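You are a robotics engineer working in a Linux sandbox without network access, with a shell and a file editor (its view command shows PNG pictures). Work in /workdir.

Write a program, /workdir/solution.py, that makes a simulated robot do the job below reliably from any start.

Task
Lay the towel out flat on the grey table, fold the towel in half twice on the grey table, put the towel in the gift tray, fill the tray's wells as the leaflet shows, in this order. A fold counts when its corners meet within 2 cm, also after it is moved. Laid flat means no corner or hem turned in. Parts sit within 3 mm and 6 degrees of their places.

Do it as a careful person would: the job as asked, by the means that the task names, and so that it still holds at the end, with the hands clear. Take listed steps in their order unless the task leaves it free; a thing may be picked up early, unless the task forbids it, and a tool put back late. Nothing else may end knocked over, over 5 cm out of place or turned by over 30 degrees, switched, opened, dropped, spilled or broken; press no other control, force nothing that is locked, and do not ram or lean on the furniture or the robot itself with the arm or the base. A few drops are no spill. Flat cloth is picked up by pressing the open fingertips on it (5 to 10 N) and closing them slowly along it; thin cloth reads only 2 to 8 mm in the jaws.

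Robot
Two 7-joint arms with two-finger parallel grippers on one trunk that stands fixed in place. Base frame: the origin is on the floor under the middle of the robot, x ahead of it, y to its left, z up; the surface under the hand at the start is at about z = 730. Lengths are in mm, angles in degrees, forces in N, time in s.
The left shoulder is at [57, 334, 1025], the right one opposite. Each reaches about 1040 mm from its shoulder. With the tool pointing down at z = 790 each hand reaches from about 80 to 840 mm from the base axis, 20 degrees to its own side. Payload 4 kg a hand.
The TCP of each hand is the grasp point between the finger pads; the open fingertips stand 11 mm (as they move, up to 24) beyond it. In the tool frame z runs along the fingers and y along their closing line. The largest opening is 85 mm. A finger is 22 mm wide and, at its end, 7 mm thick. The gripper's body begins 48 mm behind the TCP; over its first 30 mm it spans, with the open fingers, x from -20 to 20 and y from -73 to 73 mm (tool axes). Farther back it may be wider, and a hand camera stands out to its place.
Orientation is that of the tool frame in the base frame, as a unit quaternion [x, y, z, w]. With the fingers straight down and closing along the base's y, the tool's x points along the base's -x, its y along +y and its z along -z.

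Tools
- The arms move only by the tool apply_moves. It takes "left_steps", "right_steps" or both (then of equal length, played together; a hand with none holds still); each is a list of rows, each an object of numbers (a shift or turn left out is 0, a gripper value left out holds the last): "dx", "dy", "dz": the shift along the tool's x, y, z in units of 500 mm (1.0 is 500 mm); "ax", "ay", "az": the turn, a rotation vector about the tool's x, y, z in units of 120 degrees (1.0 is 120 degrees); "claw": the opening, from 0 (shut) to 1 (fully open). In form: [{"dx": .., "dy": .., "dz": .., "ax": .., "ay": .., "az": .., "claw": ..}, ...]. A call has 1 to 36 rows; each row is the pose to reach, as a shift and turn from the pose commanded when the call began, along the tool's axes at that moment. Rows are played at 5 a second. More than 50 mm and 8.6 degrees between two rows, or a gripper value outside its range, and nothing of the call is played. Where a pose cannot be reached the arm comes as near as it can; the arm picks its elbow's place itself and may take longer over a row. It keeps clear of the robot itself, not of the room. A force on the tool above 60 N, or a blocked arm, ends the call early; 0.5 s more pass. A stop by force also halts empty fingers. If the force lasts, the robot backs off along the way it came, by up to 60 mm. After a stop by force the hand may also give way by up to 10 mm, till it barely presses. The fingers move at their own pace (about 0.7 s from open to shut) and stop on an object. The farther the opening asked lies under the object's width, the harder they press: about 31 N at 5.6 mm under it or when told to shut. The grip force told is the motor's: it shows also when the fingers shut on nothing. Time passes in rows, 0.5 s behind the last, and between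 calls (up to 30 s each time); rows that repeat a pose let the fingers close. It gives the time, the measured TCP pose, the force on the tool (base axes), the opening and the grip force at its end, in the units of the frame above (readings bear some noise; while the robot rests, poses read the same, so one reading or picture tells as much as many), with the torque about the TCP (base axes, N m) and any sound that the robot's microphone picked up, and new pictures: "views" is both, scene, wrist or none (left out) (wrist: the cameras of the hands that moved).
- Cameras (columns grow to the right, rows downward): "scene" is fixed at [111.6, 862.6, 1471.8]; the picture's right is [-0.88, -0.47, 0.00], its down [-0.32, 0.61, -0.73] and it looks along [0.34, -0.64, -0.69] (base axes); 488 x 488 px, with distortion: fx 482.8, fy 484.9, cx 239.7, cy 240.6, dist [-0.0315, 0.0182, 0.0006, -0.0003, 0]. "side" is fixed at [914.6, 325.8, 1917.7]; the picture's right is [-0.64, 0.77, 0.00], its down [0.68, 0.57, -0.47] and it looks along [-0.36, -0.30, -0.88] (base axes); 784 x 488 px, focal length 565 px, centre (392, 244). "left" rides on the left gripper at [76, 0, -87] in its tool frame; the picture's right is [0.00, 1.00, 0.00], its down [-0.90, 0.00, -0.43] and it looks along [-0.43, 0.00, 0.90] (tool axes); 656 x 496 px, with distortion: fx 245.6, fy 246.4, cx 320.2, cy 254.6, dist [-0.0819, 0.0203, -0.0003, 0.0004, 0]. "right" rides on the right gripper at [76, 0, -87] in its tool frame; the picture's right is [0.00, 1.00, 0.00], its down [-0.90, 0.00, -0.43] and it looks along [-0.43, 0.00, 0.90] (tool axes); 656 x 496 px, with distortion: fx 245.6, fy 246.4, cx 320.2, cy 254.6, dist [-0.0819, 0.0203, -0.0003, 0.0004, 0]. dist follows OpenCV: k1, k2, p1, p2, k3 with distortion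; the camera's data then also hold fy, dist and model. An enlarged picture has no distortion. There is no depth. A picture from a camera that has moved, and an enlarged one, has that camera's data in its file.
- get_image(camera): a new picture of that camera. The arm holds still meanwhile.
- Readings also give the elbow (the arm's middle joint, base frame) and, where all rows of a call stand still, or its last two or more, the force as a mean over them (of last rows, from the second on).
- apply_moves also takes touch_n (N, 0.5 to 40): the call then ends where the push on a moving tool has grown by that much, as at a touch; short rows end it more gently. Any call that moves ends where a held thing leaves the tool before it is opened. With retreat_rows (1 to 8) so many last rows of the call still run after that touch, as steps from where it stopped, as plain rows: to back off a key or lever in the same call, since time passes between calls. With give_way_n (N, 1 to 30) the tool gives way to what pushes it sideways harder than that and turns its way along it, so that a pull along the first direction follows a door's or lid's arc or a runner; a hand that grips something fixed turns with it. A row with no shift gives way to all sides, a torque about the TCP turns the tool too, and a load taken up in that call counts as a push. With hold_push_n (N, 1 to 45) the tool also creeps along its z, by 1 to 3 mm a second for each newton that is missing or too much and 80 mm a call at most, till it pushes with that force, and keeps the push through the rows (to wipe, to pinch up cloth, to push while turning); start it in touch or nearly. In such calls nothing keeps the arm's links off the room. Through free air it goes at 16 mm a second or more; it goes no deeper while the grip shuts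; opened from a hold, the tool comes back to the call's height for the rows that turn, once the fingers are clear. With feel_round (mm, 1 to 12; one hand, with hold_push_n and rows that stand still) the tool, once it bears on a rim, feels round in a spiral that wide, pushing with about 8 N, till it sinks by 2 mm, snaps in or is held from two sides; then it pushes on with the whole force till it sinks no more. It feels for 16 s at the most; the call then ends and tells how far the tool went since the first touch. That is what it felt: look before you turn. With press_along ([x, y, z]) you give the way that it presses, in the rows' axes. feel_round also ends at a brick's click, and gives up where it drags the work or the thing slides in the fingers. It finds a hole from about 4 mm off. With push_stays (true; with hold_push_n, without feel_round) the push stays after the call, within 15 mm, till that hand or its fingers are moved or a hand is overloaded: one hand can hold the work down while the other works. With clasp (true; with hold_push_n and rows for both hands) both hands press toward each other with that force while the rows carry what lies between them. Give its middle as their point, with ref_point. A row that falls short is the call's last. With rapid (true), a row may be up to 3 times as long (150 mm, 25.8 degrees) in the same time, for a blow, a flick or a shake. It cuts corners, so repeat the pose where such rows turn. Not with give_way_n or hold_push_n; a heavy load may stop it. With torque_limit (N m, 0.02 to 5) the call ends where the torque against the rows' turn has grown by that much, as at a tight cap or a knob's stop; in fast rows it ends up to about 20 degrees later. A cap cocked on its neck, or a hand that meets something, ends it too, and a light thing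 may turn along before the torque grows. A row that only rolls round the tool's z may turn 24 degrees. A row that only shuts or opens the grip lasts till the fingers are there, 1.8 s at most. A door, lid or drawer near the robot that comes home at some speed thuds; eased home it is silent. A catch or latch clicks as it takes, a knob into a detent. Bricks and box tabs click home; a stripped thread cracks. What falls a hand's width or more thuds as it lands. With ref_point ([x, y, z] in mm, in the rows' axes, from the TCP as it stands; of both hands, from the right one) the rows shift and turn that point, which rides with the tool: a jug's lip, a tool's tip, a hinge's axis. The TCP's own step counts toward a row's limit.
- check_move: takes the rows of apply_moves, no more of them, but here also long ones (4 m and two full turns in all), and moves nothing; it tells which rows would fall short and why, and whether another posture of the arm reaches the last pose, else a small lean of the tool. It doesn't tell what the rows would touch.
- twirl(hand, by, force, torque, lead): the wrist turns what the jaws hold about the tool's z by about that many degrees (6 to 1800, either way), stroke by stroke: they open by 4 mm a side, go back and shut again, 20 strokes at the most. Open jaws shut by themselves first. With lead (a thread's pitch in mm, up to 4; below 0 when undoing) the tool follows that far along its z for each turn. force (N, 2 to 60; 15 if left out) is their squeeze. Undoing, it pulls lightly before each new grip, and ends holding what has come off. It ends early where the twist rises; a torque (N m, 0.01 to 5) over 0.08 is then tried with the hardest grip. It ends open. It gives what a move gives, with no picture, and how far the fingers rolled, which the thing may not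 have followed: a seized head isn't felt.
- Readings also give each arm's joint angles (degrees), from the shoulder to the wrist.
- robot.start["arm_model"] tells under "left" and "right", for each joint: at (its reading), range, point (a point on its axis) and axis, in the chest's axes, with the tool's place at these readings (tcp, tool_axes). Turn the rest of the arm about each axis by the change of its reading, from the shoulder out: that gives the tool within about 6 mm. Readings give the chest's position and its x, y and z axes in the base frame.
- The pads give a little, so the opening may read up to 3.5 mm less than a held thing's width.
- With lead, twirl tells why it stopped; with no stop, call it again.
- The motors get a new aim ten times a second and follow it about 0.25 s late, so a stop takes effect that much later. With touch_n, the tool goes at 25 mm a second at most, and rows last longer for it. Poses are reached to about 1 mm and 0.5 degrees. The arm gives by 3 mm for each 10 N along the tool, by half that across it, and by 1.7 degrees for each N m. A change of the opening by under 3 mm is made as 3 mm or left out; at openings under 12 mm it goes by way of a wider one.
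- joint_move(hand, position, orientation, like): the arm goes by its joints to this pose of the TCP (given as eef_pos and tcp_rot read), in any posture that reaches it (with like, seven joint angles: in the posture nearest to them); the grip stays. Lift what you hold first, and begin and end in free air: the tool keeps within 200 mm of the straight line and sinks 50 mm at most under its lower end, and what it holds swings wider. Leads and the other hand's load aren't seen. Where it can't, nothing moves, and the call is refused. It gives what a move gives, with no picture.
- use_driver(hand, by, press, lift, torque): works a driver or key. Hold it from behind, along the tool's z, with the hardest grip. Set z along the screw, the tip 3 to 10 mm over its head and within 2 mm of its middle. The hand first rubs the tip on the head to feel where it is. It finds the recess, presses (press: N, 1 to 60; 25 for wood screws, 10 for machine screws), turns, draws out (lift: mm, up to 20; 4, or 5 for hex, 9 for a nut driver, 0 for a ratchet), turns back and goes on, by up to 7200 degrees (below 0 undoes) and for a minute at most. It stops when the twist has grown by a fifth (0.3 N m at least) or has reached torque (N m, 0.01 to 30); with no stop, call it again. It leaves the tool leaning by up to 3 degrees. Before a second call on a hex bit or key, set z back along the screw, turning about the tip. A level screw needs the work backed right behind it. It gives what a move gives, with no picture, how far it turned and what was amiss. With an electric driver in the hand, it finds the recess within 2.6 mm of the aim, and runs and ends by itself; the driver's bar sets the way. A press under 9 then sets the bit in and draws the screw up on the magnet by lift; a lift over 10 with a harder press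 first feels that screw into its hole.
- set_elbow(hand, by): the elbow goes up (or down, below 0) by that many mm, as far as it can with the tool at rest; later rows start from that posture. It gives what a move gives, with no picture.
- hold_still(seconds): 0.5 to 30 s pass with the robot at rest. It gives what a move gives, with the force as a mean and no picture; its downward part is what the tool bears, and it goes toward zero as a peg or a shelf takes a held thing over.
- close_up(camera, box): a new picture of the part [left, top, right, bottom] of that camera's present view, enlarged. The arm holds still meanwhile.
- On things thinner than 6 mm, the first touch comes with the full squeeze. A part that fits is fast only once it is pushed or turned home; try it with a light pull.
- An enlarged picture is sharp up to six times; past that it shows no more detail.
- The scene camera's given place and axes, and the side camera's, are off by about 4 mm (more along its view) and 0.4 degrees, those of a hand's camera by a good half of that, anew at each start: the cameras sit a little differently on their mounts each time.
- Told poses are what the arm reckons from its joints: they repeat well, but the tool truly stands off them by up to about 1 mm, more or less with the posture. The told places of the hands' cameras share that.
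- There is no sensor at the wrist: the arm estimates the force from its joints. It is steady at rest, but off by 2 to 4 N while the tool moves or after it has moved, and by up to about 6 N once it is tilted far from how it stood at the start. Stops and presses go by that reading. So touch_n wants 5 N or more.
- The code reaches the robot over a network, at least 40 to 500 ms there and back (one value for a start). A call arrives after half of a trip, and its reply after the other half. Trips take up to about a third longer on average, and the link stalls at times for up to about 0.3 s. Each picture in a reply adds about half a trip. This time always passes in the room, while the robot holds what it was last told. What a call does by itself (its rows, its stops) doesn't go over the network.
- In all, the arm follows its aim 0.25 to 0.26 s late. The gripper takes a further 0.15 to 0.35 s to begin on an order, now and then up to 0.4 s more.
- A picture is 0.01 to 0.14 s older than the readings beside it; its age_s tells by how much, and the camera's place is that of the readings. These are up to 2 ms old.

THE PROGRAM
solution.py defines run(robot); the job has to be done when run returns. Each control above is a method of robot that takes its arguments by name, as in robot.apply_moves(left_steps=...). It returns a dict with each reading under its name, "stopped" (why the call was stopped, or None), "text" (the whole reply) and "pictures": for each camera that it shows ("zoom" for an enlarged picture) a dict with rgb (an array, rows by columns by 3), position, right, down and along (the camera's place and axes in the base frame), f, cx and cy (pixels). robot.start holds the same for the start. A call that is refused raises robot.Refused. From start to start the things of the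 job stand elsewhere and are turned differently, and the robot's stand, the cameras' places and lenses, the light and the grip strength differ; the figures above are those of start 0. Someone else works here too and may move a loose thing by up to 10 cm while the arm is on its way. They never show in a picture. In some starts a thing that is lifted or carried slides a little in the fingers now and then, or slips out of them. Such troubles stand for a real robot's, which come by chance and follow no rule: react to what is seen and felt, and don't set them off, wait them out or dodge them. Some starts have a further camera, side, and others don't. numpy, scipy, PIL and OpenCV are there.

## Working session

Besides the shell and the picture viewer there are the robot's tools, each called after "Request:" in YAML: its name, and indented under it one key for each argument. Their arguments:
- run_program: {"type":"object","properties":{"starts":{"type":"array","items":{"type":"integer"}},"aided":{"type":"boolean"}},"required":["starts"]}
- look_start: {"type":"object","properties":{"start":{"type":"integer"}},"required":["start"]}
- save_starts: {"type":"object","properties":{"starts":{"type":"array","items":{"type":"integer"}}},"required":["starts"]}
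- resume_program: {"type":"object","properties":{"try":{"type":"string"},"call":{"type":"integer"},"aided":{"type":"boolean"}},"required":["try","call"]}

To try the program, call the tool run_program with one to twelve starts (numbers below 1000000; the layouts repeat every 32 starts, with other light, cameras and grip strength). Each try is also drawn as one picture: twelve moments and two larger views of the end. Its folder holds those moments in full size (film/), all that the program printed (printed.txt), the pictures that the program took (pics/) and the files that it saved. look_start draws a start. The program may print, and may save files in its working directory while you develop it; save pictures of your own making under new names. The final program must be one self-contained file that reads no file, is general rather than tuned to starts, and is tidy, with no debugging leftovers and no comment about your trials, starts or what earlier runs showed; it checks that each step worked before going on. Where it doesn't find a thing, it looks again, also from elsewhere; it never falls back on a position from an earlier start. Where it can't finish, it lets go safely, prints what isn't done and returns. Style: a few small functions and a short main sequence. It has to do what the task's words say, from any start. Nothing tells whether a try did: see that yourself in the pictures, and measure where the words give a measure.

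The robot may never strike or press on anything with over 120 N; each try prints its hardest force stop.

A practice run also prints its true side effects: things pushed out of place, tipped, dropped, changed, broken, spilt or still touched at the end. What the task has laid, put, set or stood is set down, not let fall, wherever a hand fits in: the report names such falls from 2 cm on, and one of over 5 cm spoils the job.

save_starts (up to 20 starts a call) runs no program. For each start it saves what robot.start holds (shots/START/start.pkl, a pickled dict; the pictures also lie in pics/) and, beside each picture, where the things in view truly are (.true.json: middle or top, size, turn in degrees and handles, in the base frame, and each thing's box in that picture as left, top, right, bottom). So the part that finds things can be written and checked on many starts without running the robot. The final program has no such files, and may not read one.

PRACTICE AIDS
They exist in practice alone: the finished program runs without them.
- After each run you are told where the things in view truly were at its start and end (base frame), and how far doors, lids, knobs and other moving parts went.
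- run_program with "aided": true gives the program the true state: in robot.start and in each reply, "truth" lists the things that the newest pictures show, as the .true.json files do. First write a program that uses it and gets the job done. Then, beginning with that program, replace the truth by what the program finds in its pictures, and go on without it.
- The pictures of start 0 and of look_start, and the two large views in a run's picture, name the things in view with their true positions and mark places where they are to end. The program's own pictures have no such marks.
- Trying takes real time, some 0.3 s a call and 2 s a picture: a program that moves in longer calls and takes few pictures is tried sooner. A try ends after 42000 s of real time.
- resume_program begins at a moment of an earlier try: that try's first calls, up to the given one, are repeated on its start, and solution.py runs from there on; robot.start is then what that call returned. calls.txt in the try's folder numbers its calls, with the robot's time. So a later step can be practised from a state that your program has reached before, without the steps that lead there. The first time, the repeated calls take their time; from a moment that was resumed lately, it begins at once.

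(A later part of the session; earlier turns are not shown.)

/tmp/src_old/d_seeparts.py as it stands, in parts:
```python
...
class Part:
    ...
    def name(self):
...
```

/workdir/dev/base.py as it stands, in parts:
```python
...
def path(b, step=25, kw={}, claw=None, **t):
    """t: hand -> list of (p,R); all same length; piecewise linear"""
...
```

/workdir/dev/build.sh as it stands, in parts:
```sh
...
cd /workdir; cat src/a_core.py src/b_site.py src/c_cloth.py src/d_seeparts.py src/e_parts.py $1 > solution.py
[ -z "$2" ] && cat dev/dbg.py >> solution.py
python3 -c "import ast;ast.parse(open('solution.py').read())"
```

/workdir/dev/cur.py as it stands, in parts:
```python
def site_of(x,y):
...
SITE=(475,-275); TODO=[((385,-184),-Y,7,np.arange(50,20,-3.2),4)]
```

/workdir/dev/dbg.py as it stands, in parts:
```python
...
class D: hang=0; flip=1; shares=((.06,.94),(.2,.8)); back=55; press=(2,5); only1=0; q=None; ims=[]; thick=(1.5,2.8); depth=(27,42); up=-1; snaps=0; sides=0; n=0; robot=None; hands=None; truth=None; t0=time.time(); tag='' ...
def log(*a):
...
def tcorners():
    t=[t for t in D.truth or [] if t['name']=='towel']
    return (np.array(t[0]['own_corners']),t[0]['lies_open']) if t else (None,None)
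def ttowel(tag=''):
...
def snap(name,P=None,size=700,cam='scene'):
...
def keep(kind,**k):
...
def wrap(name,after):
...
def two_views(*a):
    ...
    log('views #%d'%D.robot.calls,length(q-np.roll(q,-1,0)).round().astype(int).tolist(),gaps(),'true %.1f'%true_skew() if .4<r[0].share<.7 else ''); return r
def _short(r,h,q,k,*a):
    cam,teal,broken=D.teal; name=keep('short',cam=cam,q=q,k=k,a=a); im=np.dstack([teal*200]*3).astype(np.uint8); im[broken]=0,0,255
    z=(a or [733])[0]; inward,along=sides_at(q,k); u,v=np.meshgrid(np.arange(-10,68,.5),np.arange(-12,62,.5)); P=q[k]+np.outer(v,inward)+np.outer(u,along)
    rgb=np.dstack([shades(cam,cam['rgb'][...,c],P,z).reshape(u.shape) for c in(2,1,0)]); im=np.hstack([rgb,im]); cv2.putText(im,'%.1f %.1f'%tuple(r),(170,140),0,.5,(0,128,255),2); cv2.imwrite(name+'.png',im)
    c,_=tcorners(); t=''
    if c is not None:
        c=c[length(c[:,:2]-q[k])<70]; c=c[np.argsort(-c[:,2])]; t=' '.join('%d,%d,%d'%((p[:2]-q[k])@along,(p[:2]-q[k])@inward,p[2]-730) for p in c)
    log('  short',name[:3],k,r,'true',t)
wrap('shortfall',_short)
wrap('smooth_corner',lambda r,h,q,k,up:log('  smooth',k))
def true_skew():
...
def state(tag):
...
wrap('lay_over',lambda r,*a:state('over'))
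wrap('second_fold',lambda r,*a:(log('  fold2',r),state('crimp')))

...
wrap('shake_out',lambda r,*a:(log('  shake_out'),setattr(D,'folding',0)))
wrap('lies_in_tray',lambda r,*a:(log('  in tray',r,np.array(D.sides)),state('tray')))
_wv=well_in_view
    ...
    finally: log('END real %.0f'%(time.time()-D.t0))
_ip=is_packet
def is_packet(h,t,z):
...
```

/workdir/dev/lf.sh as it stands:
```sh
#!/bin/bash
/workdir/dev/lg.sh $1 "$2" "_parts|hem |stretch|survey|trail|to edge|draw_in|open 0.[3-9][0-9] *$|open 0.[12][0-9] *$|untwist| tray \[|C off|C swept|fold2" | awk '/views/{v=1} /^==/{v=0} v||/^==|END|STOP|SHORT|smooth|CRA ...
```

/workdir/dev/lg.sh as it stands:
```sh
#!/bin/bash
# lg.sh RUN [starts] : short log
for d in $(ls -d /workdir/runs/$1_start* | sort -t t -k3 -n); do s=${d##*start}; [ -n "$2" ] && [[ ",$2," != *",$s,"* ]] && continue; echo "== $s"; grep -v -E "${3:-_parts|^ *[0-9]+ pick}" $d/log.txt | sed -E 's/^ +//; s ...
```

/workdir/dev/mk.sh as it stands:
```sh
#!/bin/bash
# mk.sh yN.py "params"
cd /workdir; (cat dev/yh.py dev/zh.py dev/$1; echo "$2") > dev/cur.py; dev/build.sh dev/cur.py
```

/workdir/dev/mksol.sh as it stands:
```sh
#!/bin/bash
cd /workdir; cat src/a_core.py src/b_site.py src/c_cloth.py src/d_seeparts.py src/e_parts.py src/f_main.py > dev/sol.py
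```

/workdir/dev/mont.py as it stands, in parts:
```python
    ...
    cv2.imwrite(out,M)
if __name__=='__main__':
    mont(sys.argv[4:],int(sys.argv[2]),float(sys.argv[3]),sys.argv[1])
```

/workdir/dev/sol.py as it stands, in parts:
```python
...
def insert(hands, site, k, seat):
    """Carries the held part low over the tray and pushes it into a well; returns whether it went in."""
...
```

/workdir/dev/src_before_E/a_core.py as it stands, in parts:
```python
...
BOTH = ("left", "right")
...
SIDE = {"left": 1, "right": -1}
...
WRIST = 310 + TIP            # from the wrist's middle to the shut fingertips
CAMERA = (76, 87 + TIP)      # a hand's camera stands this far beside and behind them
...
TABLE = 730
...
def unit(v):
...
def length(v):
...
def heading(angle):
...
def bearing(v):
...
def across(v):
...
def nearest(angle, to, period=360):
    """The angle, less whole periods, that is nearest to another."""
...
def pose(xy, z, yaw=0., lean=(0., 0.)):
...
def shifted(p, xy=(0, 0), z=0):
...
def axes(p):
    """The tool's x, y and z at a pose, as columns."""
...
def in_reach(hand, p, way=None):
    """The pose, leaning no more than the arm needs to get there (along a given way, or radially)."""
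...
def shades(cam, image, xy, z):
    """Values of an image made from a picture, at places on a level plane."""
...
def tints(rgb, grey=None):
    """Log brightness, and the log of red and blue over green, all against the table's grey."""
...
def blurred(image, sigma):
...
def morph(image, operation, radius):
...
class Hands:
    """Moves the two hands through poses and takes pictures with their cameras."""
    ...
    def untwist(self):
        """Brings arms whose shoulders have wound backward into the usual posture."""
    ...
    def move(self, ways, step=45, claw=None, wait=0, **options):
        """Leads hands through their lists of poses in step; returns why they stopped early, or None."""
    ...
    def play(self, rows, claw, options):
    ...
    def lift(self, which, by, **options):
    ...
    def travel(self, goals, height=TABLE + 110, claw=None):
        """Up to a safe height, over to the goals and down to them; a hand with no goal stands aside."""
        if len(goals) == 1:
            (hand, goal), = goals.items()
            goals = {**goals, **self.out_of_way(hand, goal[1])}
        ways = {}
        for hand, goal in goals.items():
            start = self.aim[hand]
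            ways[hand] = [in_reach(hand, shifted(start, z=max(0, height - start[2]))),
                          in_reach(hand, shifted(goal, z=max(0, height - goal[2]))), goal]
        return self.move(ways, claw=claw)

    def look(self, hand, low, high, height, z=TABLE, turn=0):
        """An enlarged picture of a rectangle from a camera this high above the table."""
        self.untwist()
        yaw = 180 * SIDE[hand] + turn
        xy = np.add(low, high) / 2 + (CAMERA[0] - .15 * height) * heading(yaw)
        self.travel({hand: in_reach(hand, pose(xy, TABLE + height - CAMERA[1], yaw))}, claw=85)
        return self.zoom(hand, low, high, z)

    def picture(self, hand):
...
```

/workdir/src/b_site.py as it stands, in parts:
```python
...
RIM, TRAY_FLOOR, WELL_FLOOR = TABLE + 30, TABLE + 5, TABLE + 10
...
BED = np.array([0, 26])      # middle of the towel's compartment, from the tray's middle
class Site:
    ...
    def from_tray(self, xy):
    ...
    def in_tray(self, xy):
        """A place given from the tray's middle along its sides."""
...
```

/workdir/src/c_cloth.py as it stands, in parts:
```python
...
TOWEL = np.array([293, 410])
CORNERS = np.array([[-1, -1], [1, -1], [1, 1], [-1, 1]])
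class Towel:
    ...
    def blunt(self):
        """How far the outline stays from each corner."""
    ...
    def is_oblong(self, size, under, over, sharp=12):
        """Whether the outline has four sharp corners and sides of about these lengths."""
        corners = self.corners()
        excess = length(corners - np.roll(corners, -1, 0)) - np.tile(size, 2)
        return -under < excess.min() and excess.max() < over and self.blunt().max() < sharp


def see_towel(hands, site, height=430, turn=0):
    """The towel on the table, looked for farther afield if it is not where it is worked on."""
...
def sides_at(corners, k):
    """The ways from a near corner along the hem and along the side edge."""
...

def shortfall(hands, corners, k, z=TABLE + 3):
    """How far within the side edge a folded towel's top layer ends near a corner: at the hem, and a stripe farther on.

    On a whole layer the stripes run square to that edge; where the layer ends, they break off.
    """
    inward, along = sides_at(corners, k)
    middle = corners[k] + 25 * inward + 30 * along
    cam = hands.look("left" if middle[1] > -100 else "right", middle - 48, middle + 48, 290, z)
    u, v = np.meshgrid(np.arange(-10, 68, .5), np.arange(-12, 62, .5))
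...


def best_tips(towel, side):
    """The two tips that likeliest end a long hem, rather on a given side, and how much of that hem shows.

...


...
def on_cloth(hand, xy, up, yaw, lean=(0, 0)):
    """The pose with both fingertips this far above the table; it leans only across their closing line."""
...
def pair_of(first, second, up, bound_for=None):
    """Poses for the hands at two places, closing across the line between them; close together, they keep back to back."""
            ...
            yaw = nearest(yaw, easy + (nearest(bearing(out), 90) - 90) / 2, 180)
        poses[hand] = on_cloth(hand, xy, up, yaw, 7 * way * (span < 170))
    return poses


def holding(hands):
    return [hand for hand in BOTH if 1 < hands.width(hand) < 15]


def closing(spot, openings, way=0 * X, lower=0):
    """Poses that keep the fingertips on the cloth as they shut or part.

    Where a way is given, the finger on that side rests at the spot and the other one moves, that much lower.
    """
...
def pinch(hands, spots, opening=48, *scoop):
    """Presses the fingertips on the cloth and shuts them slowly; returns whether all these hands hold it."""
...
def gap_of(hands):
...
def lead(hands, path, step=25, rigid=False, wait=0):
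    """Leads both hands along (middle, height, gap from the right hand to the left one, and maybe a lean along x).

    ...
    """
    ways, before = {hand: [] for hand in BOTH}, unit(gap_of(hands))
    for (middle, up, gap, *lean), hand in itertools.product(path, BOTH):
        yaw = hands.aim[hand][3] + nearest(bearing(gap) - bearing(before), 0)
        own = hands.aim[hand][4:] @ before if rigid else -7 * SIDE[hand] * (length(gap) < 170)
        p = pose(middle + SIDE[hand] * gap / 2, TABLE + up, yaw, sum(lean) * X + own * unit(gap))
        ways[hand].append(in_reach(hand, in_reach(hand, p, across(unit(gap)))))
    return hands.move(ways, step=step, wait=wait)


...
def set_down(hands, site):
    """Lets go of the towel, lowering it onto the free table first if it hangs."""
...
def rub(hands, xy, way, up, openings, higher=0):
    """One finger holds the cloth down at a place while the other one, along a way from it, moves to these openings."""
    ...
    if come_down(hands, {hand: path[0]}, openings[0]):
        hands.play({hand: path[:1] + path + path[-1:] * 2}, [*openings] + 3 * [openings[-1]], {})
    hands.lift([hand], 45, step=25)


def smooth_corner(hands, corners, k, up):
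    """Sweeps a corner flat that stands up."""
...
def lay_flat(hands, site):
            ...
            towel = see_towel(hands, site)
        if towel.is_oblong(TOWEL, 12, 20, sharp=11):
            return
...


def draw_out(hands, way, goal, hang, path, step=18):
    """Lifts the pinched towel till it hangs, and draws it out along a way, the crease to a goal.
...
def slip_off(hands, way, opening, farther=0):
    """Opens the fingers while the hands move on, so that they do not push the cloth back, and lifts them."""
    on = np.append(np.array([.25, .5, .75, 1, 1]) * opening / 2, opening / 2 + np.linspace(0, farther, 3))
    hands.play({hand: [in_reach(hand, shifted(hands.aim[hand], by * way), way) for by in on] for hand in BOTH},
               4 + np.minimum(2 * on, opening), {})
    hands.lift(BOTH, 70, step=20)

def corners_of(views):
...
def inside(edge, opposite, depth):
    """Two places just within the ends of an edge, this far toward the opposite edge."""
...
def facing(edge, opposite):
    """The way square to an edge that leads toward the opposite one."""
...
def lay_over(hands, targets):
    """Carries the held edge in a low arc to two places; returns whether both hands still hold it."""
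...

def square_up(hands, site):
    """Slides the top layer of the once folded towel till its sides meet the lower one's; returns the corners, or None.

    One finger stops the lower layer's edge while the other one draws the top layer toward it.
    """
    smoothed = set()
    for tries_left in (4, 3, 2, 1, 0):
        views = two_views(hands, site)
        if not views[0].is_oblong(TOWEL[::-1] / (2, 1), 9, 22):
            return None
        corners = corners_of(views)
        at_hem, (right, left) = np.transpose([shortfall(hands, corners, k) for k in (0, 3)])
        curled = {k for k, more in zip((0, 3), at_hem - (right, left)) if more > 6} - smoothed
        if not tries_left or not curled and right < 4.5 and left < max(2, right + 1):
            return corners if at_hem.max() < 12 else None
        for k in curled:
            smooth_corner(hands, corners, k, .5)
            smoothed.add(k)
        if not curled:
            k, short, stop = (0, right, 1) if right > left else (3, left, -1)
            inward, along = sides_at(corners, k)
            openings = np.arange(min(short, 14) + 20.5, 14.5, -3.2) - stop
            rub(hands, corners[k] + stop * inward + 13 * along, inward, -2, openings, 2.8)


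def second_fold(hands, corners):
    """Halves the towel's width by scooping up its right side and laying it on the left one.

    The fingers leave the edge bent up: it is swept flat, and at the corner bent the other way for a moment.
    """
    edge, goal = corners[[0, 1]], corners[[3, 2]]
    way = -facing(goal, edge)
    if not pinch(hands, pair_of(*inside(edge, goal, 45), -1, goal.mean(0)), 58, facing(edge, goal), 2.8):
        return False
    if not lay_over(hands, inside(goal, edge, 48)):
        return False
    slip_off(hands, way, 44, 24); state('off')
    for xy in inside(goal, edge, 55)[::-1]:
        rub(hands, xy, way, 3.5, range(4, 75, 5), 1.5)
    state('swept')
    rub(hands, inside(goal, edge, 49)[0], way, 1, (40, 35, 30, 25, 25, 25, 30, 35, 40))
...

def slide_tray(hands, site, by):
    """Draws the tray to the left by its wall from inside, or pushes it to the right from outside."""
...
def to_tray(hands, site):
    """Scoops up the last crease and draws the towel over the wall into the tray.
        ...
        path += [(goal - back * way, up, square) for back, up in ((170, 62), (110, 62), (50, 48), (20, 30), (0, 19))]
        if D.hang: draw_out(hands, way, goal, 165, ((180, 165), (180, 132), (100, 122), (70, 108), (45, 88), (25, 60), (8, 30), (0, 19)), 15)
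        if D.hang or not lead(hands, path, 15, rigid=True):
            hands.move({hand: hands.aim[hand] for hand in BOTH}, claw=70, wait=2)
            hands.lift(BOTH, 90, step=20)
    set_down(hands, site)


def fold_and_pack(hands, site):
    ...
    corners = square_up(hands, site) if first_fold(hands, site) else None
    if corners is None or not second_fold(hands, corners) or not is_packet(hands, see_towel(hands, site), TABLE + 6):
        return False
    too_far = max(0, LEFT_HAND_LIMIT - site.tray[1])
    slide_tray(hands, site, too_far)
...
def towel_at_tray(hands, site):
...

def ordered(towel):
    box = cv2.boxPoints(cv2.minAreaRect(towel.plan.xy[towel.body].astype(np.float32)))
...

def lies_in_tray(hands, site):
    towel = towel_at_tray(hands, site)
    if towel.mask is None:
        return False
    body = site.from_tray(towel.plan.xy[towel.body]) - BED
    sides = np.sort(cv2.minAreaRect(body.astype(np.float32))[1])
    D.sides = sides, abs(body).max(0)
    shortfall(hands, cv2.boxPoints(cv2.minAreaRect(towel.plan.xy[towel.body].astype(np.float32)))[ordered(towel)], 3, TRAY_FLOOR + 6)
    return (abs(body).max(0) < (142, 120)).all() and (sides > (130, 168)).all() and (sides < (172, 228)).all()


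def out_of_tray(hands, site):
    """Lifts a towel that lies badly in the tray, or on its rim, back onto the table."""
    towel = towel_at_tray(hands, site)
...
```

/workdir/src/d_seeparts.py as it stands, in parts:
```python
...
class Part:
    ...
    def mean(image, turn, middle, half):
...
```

View /workdir/m.jpg

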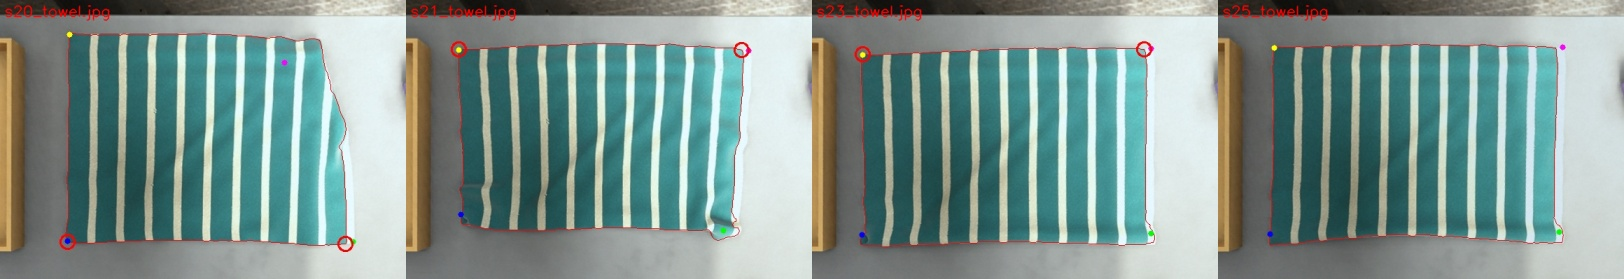

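```bash
cd /workdir; cp -r src dev/src_before_F; python3 - <<'E'
p='src/a_core.py'; s=open(p).read()
def rep(a,b):
    global s
    assert s.count(a)==1,(s.count(a),a); s=s.replace(a,b)
rep("""                          in_reach(hand, shifted(goal, z=max(0, height - goal[2]))), goal]
        return self.move(ways, claw=claw)
""","""                          in_reach(hand, shifted(goal, z=max(0, height - goal[2]))), goal]
        stopped = self.move(ways, claw=claw)
        if stopped and length(self.aim["left"][:2] - self.aim["right"][:2]) < 350:
            self.part()
            return self.move({hand: way[1:] for hand, way in ways.items()}, claw=claw)
        return stopped

    def part(self):
        \"\"\"Takes hands that are in each other's way up and toward their own sides.\"\"\"
        self.move({hand: [shifted(self.aim[hand], z=40), shifted(self.aim[hand], 90 * SIDE[hand] * Y, 40)] for hand in BOTH})
""")
rep("""    def look(self, hand, low, high, height, z=TABLE, turn=0):
        \"\"\"An enlarged picture of a rectangle from a camera this high above the table.\"\"\"
        self.untwist()
        yaw = 180 * SIDE[hand] + turn
        xy = np.add(low, high) / 2 + (CAMERA[0] - .15 * height) * heading(yaw)
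""","""    def look(self, hand, low, high, height, z=TABLE, turn=0, aside=0):
        \"\"\"An enlarged picture of a rectangle from a camera this high above the table.\"\"\"
        self.untwist()
        yaw = 180 * SIDE[hand] + turn
        xy = np.add(low, high) / 2 + (CAMERA[0] - .15 * height) * heading(yaw) + aside
""")
open(p,'w').write(s)

p='src/c_cloth.py'; s=open(p).read()
rep("""        return -under < excess.min() and excess.max() < over and self.blunt().max() < sharp
""","""        return (excess > -np.resize(under, 4)).all() and excess.max() < over and self.blunt().max() < sharp

    def box(self):
        \"\"\"The corners of the least rectangle round the teal body, in the same order.\"\"\"
        box = cv2.boxPoints(cv2.minAreaRect(self.plan.xy[self.body].astype(np.float32)))
        return box[(box @ CORNERS.T).argmax(0)]
""")
a=s.index("def shortfall("); b=s.index("def best_tips(")
s=s[:a]+'''def shortfall(hands, corners, k, z=TABLE + 3, slant=0):
    """How far within the side edge a folded towel's top layer ends near a corner, at the hem and a stripe farther on.

    On a whole layer the stripes run square to that edge; where the layer ends, they break off. Seen at a slant
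    from outside, a layer that stands up falls shorter. The corner itself, as seen from close by, comes last.
    """
    inward, along = sides_at(corners, k)
    middle = corners[k] + 25 * inward + 30 * along
    hand = "left" if middle[1] > -100 else "right"
    cam = hands.look(hand, middle - 48, middle + 48, 290, z, aside=-290 * slant * inward)
    u, v = np.meshgrid(np.arange(-10, 68, .5), np.arange(-16, 62, .5))
    red = tints(cam["rgb"], np.ones(cam["rgb"].shape[:2], bool))[1]
    red = shades(cam, red, corners[k] + np.outer(v, inward) + np.outer(u, along), z).reshape(u.shape)
    teal = morph(red < np.percentile(red[(v > 15) & (u > 5)], (25, 92)).mean(), cv2.MORPH_OPEN, 1)
    side = np.percentile(np.where(teal, v, v.max()).min(0)[u[0] > 12], 20)
    hem = np.median(np.where(teal, u, u.max()).min(1)[v[:, 0] > side + 15])
    dv, du = np.gradient(blurred(teal, 2))
    broken = (abs(dv) > .16) & (abs(dv) > .8 * abs(du))
    D.teal = cam, teal, broken
    shorts = [v[broken & part].max(initial=side) - side for part in (u < hem + 20, u > hem + 24)]
    return *shorts, corners[k] + side * inward + hem * along


'''+s[b:]
rep("""        poses[hand] = on_cloth(hand, xy, up, yaw, 7 * way * (span < 170))
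    return poses
""","""        poses[hand] = on_cloth(hand, xy, up, yaw, 7 * way * (span < 170))
    return kept_apart(poses)


def kept_apart(poses):
    \"\"\"The poses, with the nearer hand leaning as well where the farther one's wrist would lean into it.\"\"\"
    near, far = sorted(BOTH, key=lambda hand: poses[hand][0])
    way = unit(poses[far][:2] - poses[near][:2])
    wrists = {hand: p[:2] - WRIST * axes(p)[:2, 2] for hand, p in poses.items()}
    lean = np.degrees(max(0, 178 - length(wrists[far] - wrists[near])) / WRIST)
    return {**poses, near: poses[near] + pose((0, 0), lean / 10, 0, lean * way)}
""")
rep("""    ways, before = {hand: [] for hand in BOTH}, unit(gap_of(hands))
    for (middle, up, gap, *lean), hand in itertools.product(path, BOTH):
        yaw = hands.aim[hand][3] + nearest(bearing(gap) - bearing(before), 0)
        own = hands.aim[hand][4:] @ before if rigid else -7 * SIDE[hand] * (length(gap) < 170)
        p = pose(middle + SIDE[hand] * gap / 2, TABLE + up, yaw, sum(lean) * X + own * unit(gap))
        ways[hand].append(in_reach(hand, in_reach(hand, p, across(unit(gap)))))
    return hands.move(ways, step=step, wait=wait)
""","""    steps, before = [], unit(gap_of(hands))
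    for middle, up, gap, *lean in path:
        poses = {}
        for hand in BOTH:
            yaw = hands.aim[hand][3] + nearest(bearing(gap) - bearing(before), 0)
            own = hands.aim[hand][4:] @ before if rigid else -7 * SIDE[hand] * (length(gap) < 170)
            p = pose(middle + SIDE[hand] * gap / 2, TABLE + up, yaw, sum(lean) * X + own * unit(gap))
            poses[hand] = in_reach(hand, in_reach(hand, p, across(unit(gap))))
        steps.append(kept_apart(poses))
    return hands.move({hand: [poses[hand] for poses in steps] for hand in BOTH}, step=step, wait=wait)
""")
rep("""        hands.play({hand: path[:1] + path + path[-1:] * 2}, [*openings] + 3 * [openings[-1]], {})
""","""        hands.play({hand: path[:1] + path + path[-1:] * 2}, [*openings] + 3 * [openings[-1]], {})
        if openings[-1] < 30:
            hands.move({hand: shifted(path[-1], -6 * way, 4)}, claw=openings[-1] + 12, wait=3)
""")
rep("""        if towel.is_oblong(TOWEL, 12, 20, sharp=11):""","""        if towel.is_oblong(TOWEL, (7, 12), 20, sharp=11):""")
rep("""    on = np.append(np.array([.25, .5, .75, 1, 1]) * opening / 2, opening / 2 + np.linspace(0, farther, 3))
    hands.play({hand: [in_reach(hand, shifted(hands.aim[hand], by * way), way) for by in on] for hand in BOTH},
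               4 + np.minimum(2 * on, opening), {})
""","""    on = np.append(np.array([.2, .2, .2, .2, .5, .75, 1, 1]) * opening / 2, opening / 2 + np.linspace(0, farther, 3))
    hands.play({hand: [in_reach(hand, shifted(hands.aim[hand], by * way), way) for by in on] for hand in BOTH},
               5 + np.minimum(2 * on, opening), {})
""")
a=s.index("def square_up("); b=s.index("def slide_tray(")
s=s[:a]+'''def square_up(hands, site):
    """Slides the top layer of the once folded towel till its sides meet the lower one's; returns the corners, or None.

    One finger stops the lower layer's edge while the other one draws the top layer toward it.
    """
    smoothed = set()
    for tries_left in (3, 2, 1, 0):
        views = two_views(hands, site)
        if not views[0].is_oblong(TOWEL[::-1] / (2, 1), 9, 22):
            return None
        corners = corners_of(views)
        at_hem, (right, left) = np.transpose([shortfall(hands, corners, k)[:2] for k in (0, 3)])
        curled = {k for k, more in zip((0, 3), at_hem - (right, left)) if more > 6} - smoothed
        if not tries_left or not curled and right < 6.5 and left < 5:
            return corners if max(*at_hem, right, left) < 12 else None
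        for k in curled:
            smooth_corner(hands, corners, k, .5)
            smoothed.add(k)
        if not curled:
            k, short, stop = (0, right, 1) if right > left else (3, left, 0)
            inward, along = sides_at(corners, k)
            openings = np.arange(min(short, 14) + 20.5, 14.5, -3.2) - stop
            rub(hands, corners[k] + stop * inward + 13 * along, inward, -2, openings, 2.8)


def second_fold(hands, corners):
    """Halves the towel's width by scooping up its right side and laying it on the left one, where it is swept flat."""
    edge, goal = corners[[0, 1]], corners[[3, 2]]
    way = -facing(goal, edge)
    if not pinch(hands, pair_of(*inside(edge, goal, 45), -1, goal.mean(0)), 58, facing(edge, goal), 2.8):
        return False
    if not lay_over(hands, inside(goal, edge, 54)):
        return False
    slip_off(hands, way, 44, 24); state('off')
    for xy in inside(goal, edge, 60)[::-1]:
        rub(hands, xy, way, 2, range(4, 80, 5), 3)
    state('swept')
    return True


def even_up(hands, corners, floor, crimped):
    """Draws a packet's top layers out over the lower ones; returns whether their corners meet.

    The fingers leave the top corners bent up, so these are bent the other way for a moment.
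    """
    inward, along = sides_at(corners, 3)
    for tries_left in (4, 3, 2, 1, 0):
        *shorts, corner = shortfall(hands, corners, 3, TABLE + floor + 2, .5)
        short, at = max(shorts), corner + 9 * along
        if crimped and short < 13 or not tries_left or short > 45:
            return short < 16
        crimped = short < 13 or tries_left == 1
        if crimped:
            rub(hands, at + (45 + short / 2) * inward, -inward, floor + 1, (40, 35, 30, 25, 25, 25, 30, 35, 40))
        else:
            rub(hands, at + 4 * inward, inward, floor + .5, np.arange(short + 28, 25, -3.2), 4.5)


'''+s[b:]
rep("""        if D.hang: draw_out(hands, way, goal, 165, ((180, 165), (180, 132), (100, 122), (70, 108), (45, 88), (25, 60), (8, 30), (0, 19)), 15)
        if D.hang or not lead(hands, path, 15, rigid=True):
            hands.move({hand: hands.aim[hand] for hand in BOTH}, claw=70, wait=2)
            hands.lift(BOTH, 90, step=20)
    set_down(hands, site)
""","""        if not lead(hands, path, 15, rigid=True):
            hands.move({hand: hands.aim[hand] for hand in BOTH}, claw=70, wait=2)
            hands.move({hand: shifted(hands.aim[hand], z=90) for hand in BOTH}, step=20)
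            return hands.part()
    set_down(hands, site)
""")
rep("""    if corners is None or not second_fold(hands, corners) or not is_packet(hands, see_towel(hands, site), TABLE + 6):
        return False
""","""    if corners is None or not second_fold(hands, corners):
        return False
    towel = see_towel(hands, site)
    if not towel.is_oblong(TOWEL[::-1] / 2, 14, 24, sharp=20) or not even_up(hands, towel.box(), 0, False):
        return False
""")
a=s.index("def ordered("); b=s.index("def out_of_tray(")
s=s[:a]+'''def lies_in_tray(hands, site):
    """Whether the packet lies within its compartment, and can be evened up there."""
    towel = towel_at_tray(hands, site)
    if towel.mask is None:
        return False
    box = towel.box()
    sides = length(box[0] - box[[1, 3]])
    D.sides = sides, abs(site.from_tray(box) - BED).max(0)
    return ((abs(site.from_tray(towel.plan.xy[towel.body]) - BED) < (142, 120)).all() and (sides > (168, 130)).all()
            and (sides < (228, 172)).all() and even_up(hands, box, TRAY_FLOOR - TABLE, True))


'''+s[b:]
open(p,'w').write(s)

p='dev/dbg.py'; s=open(p).read()
a=s.index("def _short("); b=s.index("wrap('shortfall'")
s=s[:a]+'''def _short(r,h,q,k,*a):
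    cam,teal,broken=D.teal; name=keep('short',cam=cam,q=q,k=k,a=a); im=np.dstack([teal*200]*3).astype(np.uint8); im[broken]=0,0,255
    z=(a or [733])[0]; inward,along=sides_at(q,k); u,v=np.meshgrid(np.arange(-10,68,.5),np.arange(-16,62,.5)); P=q[k]+np.outer(v,inward)+np.outer(u,along)
    rgb=np.dstack([shades(cam,cam['rgb'][...,c],P,z).reshape(u.shape) for c in(2,1,0)]); im=np.hstack([rgb,im]); cv2.putText(im,'%.1f %.1f'%tuple(r[:2]),(170,140),0,.5,(0,128,255),2); cv2.imwrite(name+'.png',im)
    c,_=tcorners(); t=''
    if c is not None:
        c=c[length(c[:,:2]-r[2])<70]; c=c[np.argsort(-c[:,2])]; t=' '.join('%d,%d,%d'%((p[:2]-r[2])@along,(p[:2]-r[2])@inward,p[2]-730) for p in c)
        if len(c)>2: t+=' max %d'%max(length(a-b) for a in c for b in c)
    log('  short',name[:3],k,'%.0f/%.0f'%r[:2],'true',t)
'''+s[b:]
rep("wrap('second_fold',lambda r,*a:(log('  fold2',r),state('crimp')))","wrap('second_fold',lambda r,*a:r or log('  fold2',r))")
a=s.index("_ip=is_packet"); s=s[:a]+'''_eu=even_up
def even_up(h,q,floor,c):
    r=_eu(h,q,floor,c); log('  even',r,'#%d'%D.robot.calls); return r or D.force
D.force=0
'''
rep("(log('  in tray',r,np.array(D.sides)),state('tray'))","log('  in tray',r,np.array(D.sides).round().tolist())")
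open(p,'w').write(s)
E
cat > dev/r2.py <<'E'
def run(robot):
    h=Hands(robot); site=site_of(*SITE); D.folding=1; D.ims=[]; state('0')
    even_up(h,see_towel(h,site).box(),0,False)
    to_tray(h,site); lies_in_tray(h,site)
    snap('b',(*site.in_tray(BED),740),330,'side')
E
dev/mk.sh r2.py "SITE=(475,-275)"
```

```text
(no output)
```

Request:
resume_program:
  try: "135_start64"
  call: 184
  aided: true

```text
start 64: the program ran to its end; ended at 426 s after 38 calls; force stops 0; side effects: none; picture: runs/137_start64/film.png
truly, at the start (base frame, mm): towel middle [500.0, 28.0, 753.0], its own corners [[529.0, 143.0, 732.0], [468.0, 47.0, 731.0], [390.0, -45.0, 741.0], [596.0, 47.0, 731.0]], 20% lying open; grey table top [615.0, 55.0, 730.0], turned -90.0 degrees; gift tray top [475.0, -249.0, 735.0], turned -90.0 degrees; cedar block middle [533.0, 384.0, 752.0], turned -123.0 degrees; cedar block middle [598.0, 389.0, 752.0], turned 35.0 degrees; soap bar middle [672.0, 325.0, 752.0], turned 90.0 degrees; teal mending spool middle [537.0, 472.0, 753.0], turned 121.0 degrees; yellow mending spool middle [374.0, 297.0, 753.0], turned -55.0 degrees; cream mending spool middle [383.0, 491.0, 753.0], turned 59.0 degrees; gift tray leaflet middle [790.0, -116.0, 863.0], turned -92.0 degrees; gift tray middle [475.0, -275.0, 745.0], turned -90.0 degrees
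truly, at the end (base frame, mm): towel middle [461.0, -237.0, 740.0], its own corners [[385.0, -145.0, 738.0], [390.0, -142.0, 737.0], [377.0, -157.0, 755.0], [384.0, -144.0, 741.0]], 26% lying open; grey table top [615.0, 55.0, 730.0], turned -90.0 degrees; gift tray top [475.0, -249.0, 735.0], turned -90.0 degrees; cedar block middle [710.0, 453.0, 752.0], turned -119.0 degrees; cedar block middle [619.0, 452.0, 752.0], turned 48.0 degrees; soap bar middle [725.0, 318.0, 752.0], turned 90.0 degrees; teal mending spool middle [537.0, 472.0, 753.0], turned 121.0 degrees; yellow mending spool middle [455.0, 453.0, 753.0], turned -32.0 degrees; cream mending spool middle [383.0, 491.0, 753.0], turned 59.0 degrees; gift tray middle [475.0, -275.0, 745.0], turned -90.0 degrees; gift tray leaflet middle [790.0, -116.0, 863.0], turned -92.0 degrees
```

```bash
cd /workdir; dev/lg.sh 137; python3 dev/mont.py m.jpg 4 1 runs/137_start64/s*_short.png
```

```text
== 64
353 C 0 377,224,4 380,225,2 374,215,17 374,222,6 w 85.1 85.1
355 s01 0.27 [213,148,214,147] blunt 3 open 0.26 -2,-6 -2,0 1,2 4,4 max 19
358 short s02 3 26/26 true 2,3,17 2,-3,6 6,-4,4 9,-5,2 max 19
372 short s03 3 54/64 true 3,1,8 5,-7,5 7,-4,3 10,-5,2 max 11
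372 even False #13
374 s04 0.26 [211,152,215,140] blunt 5 open 0.26 -3,-6 -1,4 1,0 4,2 max 11
389 pinch l(380,148) w 6.3 r(562,139) w 7.6
409 s05 0.26 [206,134,206,149] blunt 4 open 0.26 -6,-12 0,2 2,3 6,6 max 22
412 short s06 3 25/30 true 1,16,14 6,1,11 7,0,10 11,-2,8 max 22
425 short s07 3 46/48 true 9,-2,25 14,-16,11 15,-15,8 20,-18,7 max 26
425 even False #36
425 in tray 0 [[212.0,146.0],[119.0,90.0]]
425 END real 216
```

View /workdir/m.jpg

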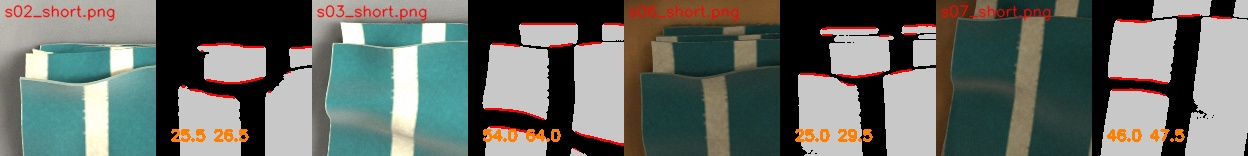

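```bash
cd /workdir; dev/mksol.sh; cat > dev/sh.py <<'E'
import sys,pickle,glob; sys.path.insert(0,'/workdir/dev')
from sol import *
def patch(f):
    d=pickle.load(open(f,'rb')); cam,q,k,a=d['cam'],d['q'],d['k'],d['a']; z=(a or [733])[0]
    inward,along=sides_at(q,k); u,v=np.meshgrid(np.arange(-10,68,.5),np.arange(-16,62,.5)); P=q[k]+np.outer(v,inward)+np.outer(u,along)
    return np.dstack([shades(cam,blurred(cam['rgb'][...,c],.5),P,z).reshape(u.shape) for c in(0,1,2)]),u,v,d
if __name__=='__main__':
    rows=[]
    for f in sys.argv[1:]:
        rgb,u,v,d=patch(f); L=np.log(rgb+6); n=lambda x:np.dstack([np.clip((x-np.percentile(x,2))/(np.percentile(x,98)-np.percentile(x,2)),0,1)*255]*3)
        rows.append(np.vstack([rgb[...,::-1],n(L[...,0]-L[...,1]),n(rgb[...,0]),n(rgb[...,1])]))
    cv2.imwrite('/workdir/m.jpg',np.hstack(rows).astype(np.uint8))
E
python3 dev/sh.py runs/137_start64/s*_short.pkl; python3 - <<'E'
import cv2,numpy as np,glob
a=cv2.imread('/workdir/m.jpg'); b=cv2.imread(glob.glob('/workdir/runs/137_start64/s*_b.jpg')[0]); b=cv2.resize(b,(int(b.shape[1]*a.shape[0]/b.shape[0]*.7),int(a.shape[0]*.7))); b=np.vstack([b,np.zeros((a.shape[0]-b.shape[0],b.shape[1],3),np.uint8)]); cv2.imwrite('/workdir/m.jpg',np.hstack([a,b]))
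E
```

```text
(no output)
```

View /workdir/m.jpg

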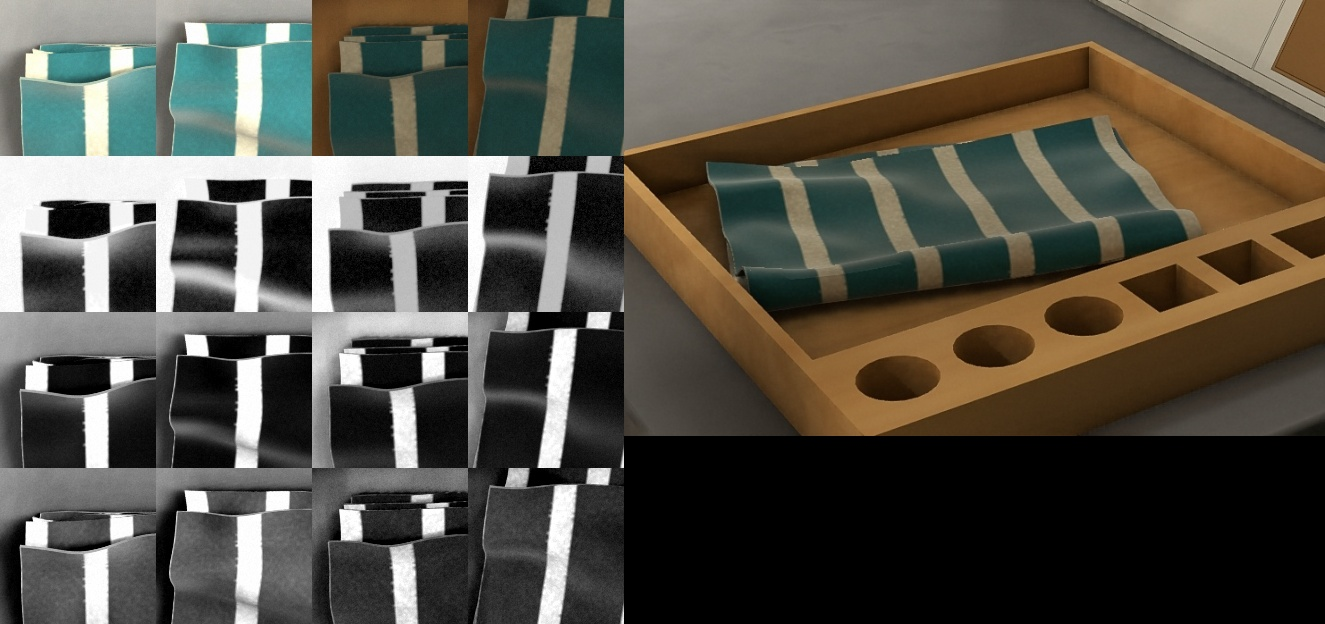

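```bash
cd /workdir; cat > dev/sh2.py <<'E'
import sys; sys.path.insert(0,'/workdir/dev')
from sh import *
def meas(rgb,u,v,T):
    red=np.log(rgb[...,0]+6)-np.log(rgb[...,1]+6); inner=(v>15)&(u>5)
    teal=morph(red<np.percentile(red[inner],(25,92)).mean(),cv2.MORPH_OPEN,1)
    side=np.percentile(np.where(teal,v,v.max()).min(0)[u[0]>12],20)
    hem=np.median(np.where(teal,u,u.max()).min(1)[v[:,0]>side+15])
    R=rgb[...,0]/np.ptp(np.percentile(rgb[...,0][inner],(25,92)))
    dv,du=np.gradient(blurred(R,1.5)); broken=(abs(dv)>T)&(abs(dv)>abs(du))
    return [v[broken&p].max(initial=side)-side for p in(u<hem+20,u>hem+24)],side,hem
for f in sorted(glob.glob('/workdir/runs/13[57]_*/s*_short.pkl')):
    rgb,u,v,d=patch(f); q,k=d['q'],d['k']; inward,along=sides_at(q,k); o=[meas(rgb,u,v,T) for T in(.07,.09,.12)]
    t=[t for t in d['truth'] if t['name']=='towel']
    c=np.array(t[0]['own_corners']); c=c[length(c[:,:2]-q[k])<70]; V=(c[:,:2]-q[k])@inward-o[0][1]
    if '_towel' in f or max(np.ptp([x[0] for x in o],axis=0))>1.5 or len(c)>2 or max(o[1][0])>V.max()+4: print(f[14:17],f.split('start')[1][:6],k,*['%.0f/%.0f'%tuple(x[0]) for x in o],'true',*['%d,%d'%(a,b-730) for a,b in zip(V,c[:,2])])
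E
python3 dev/sh2.py
```

```text
135 64/s25 3 2/0 2/0 2/0 true -3,9 -3,2
135 64/s27 3 11/12 10/11 10/10 true -3,4 -4,2 5,17 -1,6
135 64/s30 3 28/27 28/27 28/26 true -3,10 -3,8 23,16 10,15
135 65/s29 3 2/4 2/4 0/3 true 3,7 1,4
135 65/s33 3 2/4 2/4 0/3 true 2,6 1,4
135 65/s35 3 14/10 14/10 13/10 true 2,2 -1,1 13,6 2,3
135 65/s38 3 22/20 22/20 22/20 true 8,6 -1,7 21,11 9,7
135 67/s26 3 5/13 5/12 4/12 true 15,2 19,1 4,11 2,11
135 69/s38 3 14/14 14/14 14/14 true -1,7 0,6 12,11 -1,14
135 71/s27 3 22/18 21/17 20/17 true 0,2 0,1 19,12 4,11
135 71/s30 3 25/22 25/22 24/22 true 0,7 0,6 23,18 9,17
135 73/s21 3 4/0 4/0 0/0 true 6,2 7,1
135 73/s25 3 4/0 4/0 0/0 true 5,2 6,1
135 73/s31 3 5/4 5/4 4/4 true 18,2 17,1 4,10 0,6
135 73/s34 3 18/15 18/15 18/15 true 16,7 11,6 14,16 0,14
135 75/s32 3 1/2 1/2 0/2 true -1,2 -1,2
135 75/s34 3 23/18 23/18 22/18 true 2,17 22,20 10,1 11,2
135 78/s26 3 5/6 4/5 4/5 true 12,4 8,1 1,8 -2,7
135 78/s29 3 12/10 12/10 12/10 true 11,9 7,6 9,14 0,14
135 81/s24 0 5/6 5/6 5/5 true 0,8 0,9
135 81/s25 3 0/2 0/2 0/0 true -3,4 0,1
135 81/s28 0 0/2 0/2 0/2 true -4,5 -3,7
135 81/s31 3 6/6 6/5 6/5 true 5,7 -2,7 3,3 6,1
135 81/s34 3 2/3 2/3 2/2 true 1,13 0,12 3,8 6,6
135 83/s23 0 4/5 4/5 3/4 true 0,1 0,4
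135 83/s27 0 3/5 3/4 3/4 true 0,1 0,4
135 83/s31 0 4/6 4/5 3/5 true 0,1 0,4
135 83/s32 3 1/4 0/2 0/2 true 0,7 0,6
135 83/s34 3 11/10 10/10 10/10 true 9,4 10,2 11,9 2,7
135 87/s24 3 10/8 10/8 0/0 true 7,1 -3,1
135 87/s28 3 8/8 8/8 0/0 true 5,1 -4,1
135 87/s32 3 10/10 10/9 0/9 true 6,1 -4,1
135 87/s36 3 10/12 10/12 0/12 true 6,1 -3,1
135 87/s38 3 22/20 20/20 20/20 true 15,10 -2,7 16,1 1,1
135 87/s41 3 34/31 34/31 33/30 true 29,13 6,13 32,6 -3,7
137 64/s02 3 18/20 18/20 18/20 true -4,4 -5,2 3,17 -3,6
137 64/s03 3 12/12 11/12 11/12 true -4,3 -5,2 1,8 -7,5
137 64/s06 3 24/27 24/26 24/26 true 0,10 -2,8 16,14 1,11
137 64/s07 3 11/10 10/10 10/9 true -15,8 -18,7 -2,25 -16,11
```

```bash
cd /workdir; python3 - <<'E'
p='src/c_cloth.py'; s=open(p).read()
def rep(a,b):
    global s
    assert s.count(a)==1,(s.count(a),a); s=s.replace(a,b)
a=s.index("    middle = corners[k] + 25 * inward"); b=s.index("    shorts = [v[broken")
s=s[:a]+'''    middle = corners[k] + 20 * inward + 28 * along
    hand = "left" if middle[1] > -100 else "right"
    cam = hands.look(hand, middle - 50, middle + 50, 290, z, aside=-290 * slant * inward)
    u, v = np.meshgrid(np.arange(-16, 72, .5), np.arange(-24, 62, .5))
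    places, inner = corners[k] + np.outer(v, inward) + np.outer(u, along), (v > 15) & (u > 8)
    red, green = (shades(cam, blurred(cam["rgb"][..., c], .7), places, z).reshape(u.shape) + 6 for c in (0, 1))
    tint = np.log(red / green)
    teal = morph(tint < np.percentile(tint[inner], (25, 92)).mean(), cv2.MORPH_OPEN, 1)
    side = np.percentile(np.where(teal, v, v.max()).min(0)[u[0] > 12], 20)
    hem = np.median(np.where(teal, u, u.max()).min(1)[v[:, 0] > side + 15])
    dv, du = np.gradient(blurred(red, 1.5) / np.ptp(np.percentile(red[inner], (25, 92))))
    broken = (abs(dv) > np.maximum(abs(du), .08)) & (u > hem - 9)
    D.teal = cam, teal, broken
'''+s[b:]
a=s.index("    inward, along = sides_at(corners, 3)\n    for tries_left"); b=s.index("def slide_tray(")
s=s[:a]+'''    inward, along = sides_at(corners, 3)
    for tries_left in (4, 3, 2, 1, 0):
        *shorts, corner = shortfall(hands, corners, 3, TABLE + floor + 2, .5)
        short, at, corners = max(shorts), corner + 9 * along, corners + corner - corners[3]
        if crimped and short < 14 or not tries_left or short > 45:
            return short < 17
        crimped = short < 14 or tries_left == 1
        if crimped:
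            rub(hands, at + (45 + short / 2) * inward, -inward, floor + 1, (40, 35, 30, 25, 25, 25, 30, 35, 40))
        else:
            rub(hands, at + 7 * inward, inward, floor + 1.5, np.arange(short + 25, 25, -3.2), 2 + .8 * tries_left)


'''+s[b:]
open(p,'w').write(s)
p='dev/dbg.py'; s=open(p).read()
rep("np.arange(-10,68,.5),np.arange(-16,62,.5)","np.arange(-16,72,.5),np.arange(-24,62,.5)")
rep("(170,140)","(180,160)")
open(p,'w').write(s)
E
dev/mk.sh r2.py "SITE=(475,-275)"
```

```text
(no output)
```

Request:
resume_program:
  try: "135_start64"
  call: 184
  aided: true

```text
start 64: the program ran to its end; ended at 460 s after 57 calls; force stops 0; side effects: none; picture: runs/138_start64/film.png
truly, at the start (base frame, mm): towel middle [500.0, 28.0, 753.0], its own corners [[529.0, 143.0, 732.0], [468.0, 47.0, 731.0], [390.0, -45.0, 741.0], [596.0, 47.0, 731.0]], 20% lying open; grey table top [615.0, 55.0, 730.0], turned -90.0 degrees; gift tray top [475.0, -249.0, 735.0], turned -90.0 degrees; cedar block middle [533.0, 384.0, 752.0], turned -123.0 degrees; cedar block middle [598.0, 389.0, 752.0], turned 35.0 degrees; soap bar middle [672.0, 325.0, 752.0], turned 90.0 degrees; teal mending spool middle [537.0, 472.0, 753.0], turned 121.0 degrees; yellow mending spool middle [374.0, 297.0, 753.0], turned -55.0 degrees; cream mending spool middle [383.0, 491.0, 753.0], turned 59.0 degrees; gift tray leaflet middle [790.0, -116.0, 863.0], turned -92.0 degrees; gift tray middle [475.0, -275.0, 745.0], turned -90.0 degrees
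truly, at the end (base frame, mm): towel middle [460.0, -256.0, 739.0], its own corners [[366.0, -178.0, 739.0], [367.0, -179.0, 736.0], [360.0, -191.0, 741.0], [366.0, -177.0, 741.0]], 26% lying open; grey table top [615.0, 55.0, 730.0], turned -90.0 degrees; gift tray top [475.0, -249.0, 735.0], turned -90.0 degrees; cedar block middle [710.0, 453.0, 752.0], turned -119.0 degrees; cedar block middle [619.0, 452.0, 752.0], turned 48.0 degrees; soap bar middle [725.0, 318.0, 752.0], turned 90.0 degrees; teal mending spool middle [537.0, 472.0, 753.0], turned 121.0 degrees; yellow mending spool middle [455.0, 453.0, 753.0], turned -32.0 degrees; cream mending spool middle [383.0, 491.0, 753.0], turned 59.0 degrees; gift tray middle [475.0, -275.0, 745.0], turned -90.0 degrees; gift tray leaflet middle [790.0, -116.0, 863.0], turned -92.0 degrees
```

```bash
cd /workdir; dev/lg.sh 138
```

```text
== 64
353 C 0 377,224,4 380,225,2 374,215,17 374,222,6 w 85.1 85.1
355 s01 0.27 [213,148,214,147] blunt 3 open 0.26 -2,-6 -2,0 1,2 4,4 max 19
358 short s02 3 19/20 true 2,3,17 2,-3,6 6,-4,4 9,-5,2 max 19
371 short s03 3 12/12 true 2,0,9 3,-6,5 5,-7,4 9,-7,1 max 13
384 short s04 3 8/10 true 1,-1,8 4,-7,5 6,-6,3 10,-7,1 max 12
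384 even True #19
386 s05 0.27 [214,149,215,147] blunt 4 open 0.26 -4,-5 -2,1 0,1 4,2 max 12
402 pinch l(386,134) w 9.6 r(571,141) w 4.3
420 s06 0.26 [207,140,206,136] blunt 1 open 0.25 -7,-11 1,3 2,4 4,3 max 19
423 short s07 3 17/18 true 1,10,14 9,-4,11 10,-5,9 12,-4,7 max 19
436 short s08 3 14/16 true 2,5,15 8,-5,11 9,-5,9 11,-4,6 max 16
448 short s09 3 10/13 true 6,-6,10 2,2,10 7,-5,8 9,-4,6 max 10
459 short s10 3 12/12 true 8,-7,11 2,6,11 8,-6,9 9,-5,6 max 15
459 even True #55
459 in tray True [[213.0,141.0],[121.0,86.0]]
459 END real 283
```

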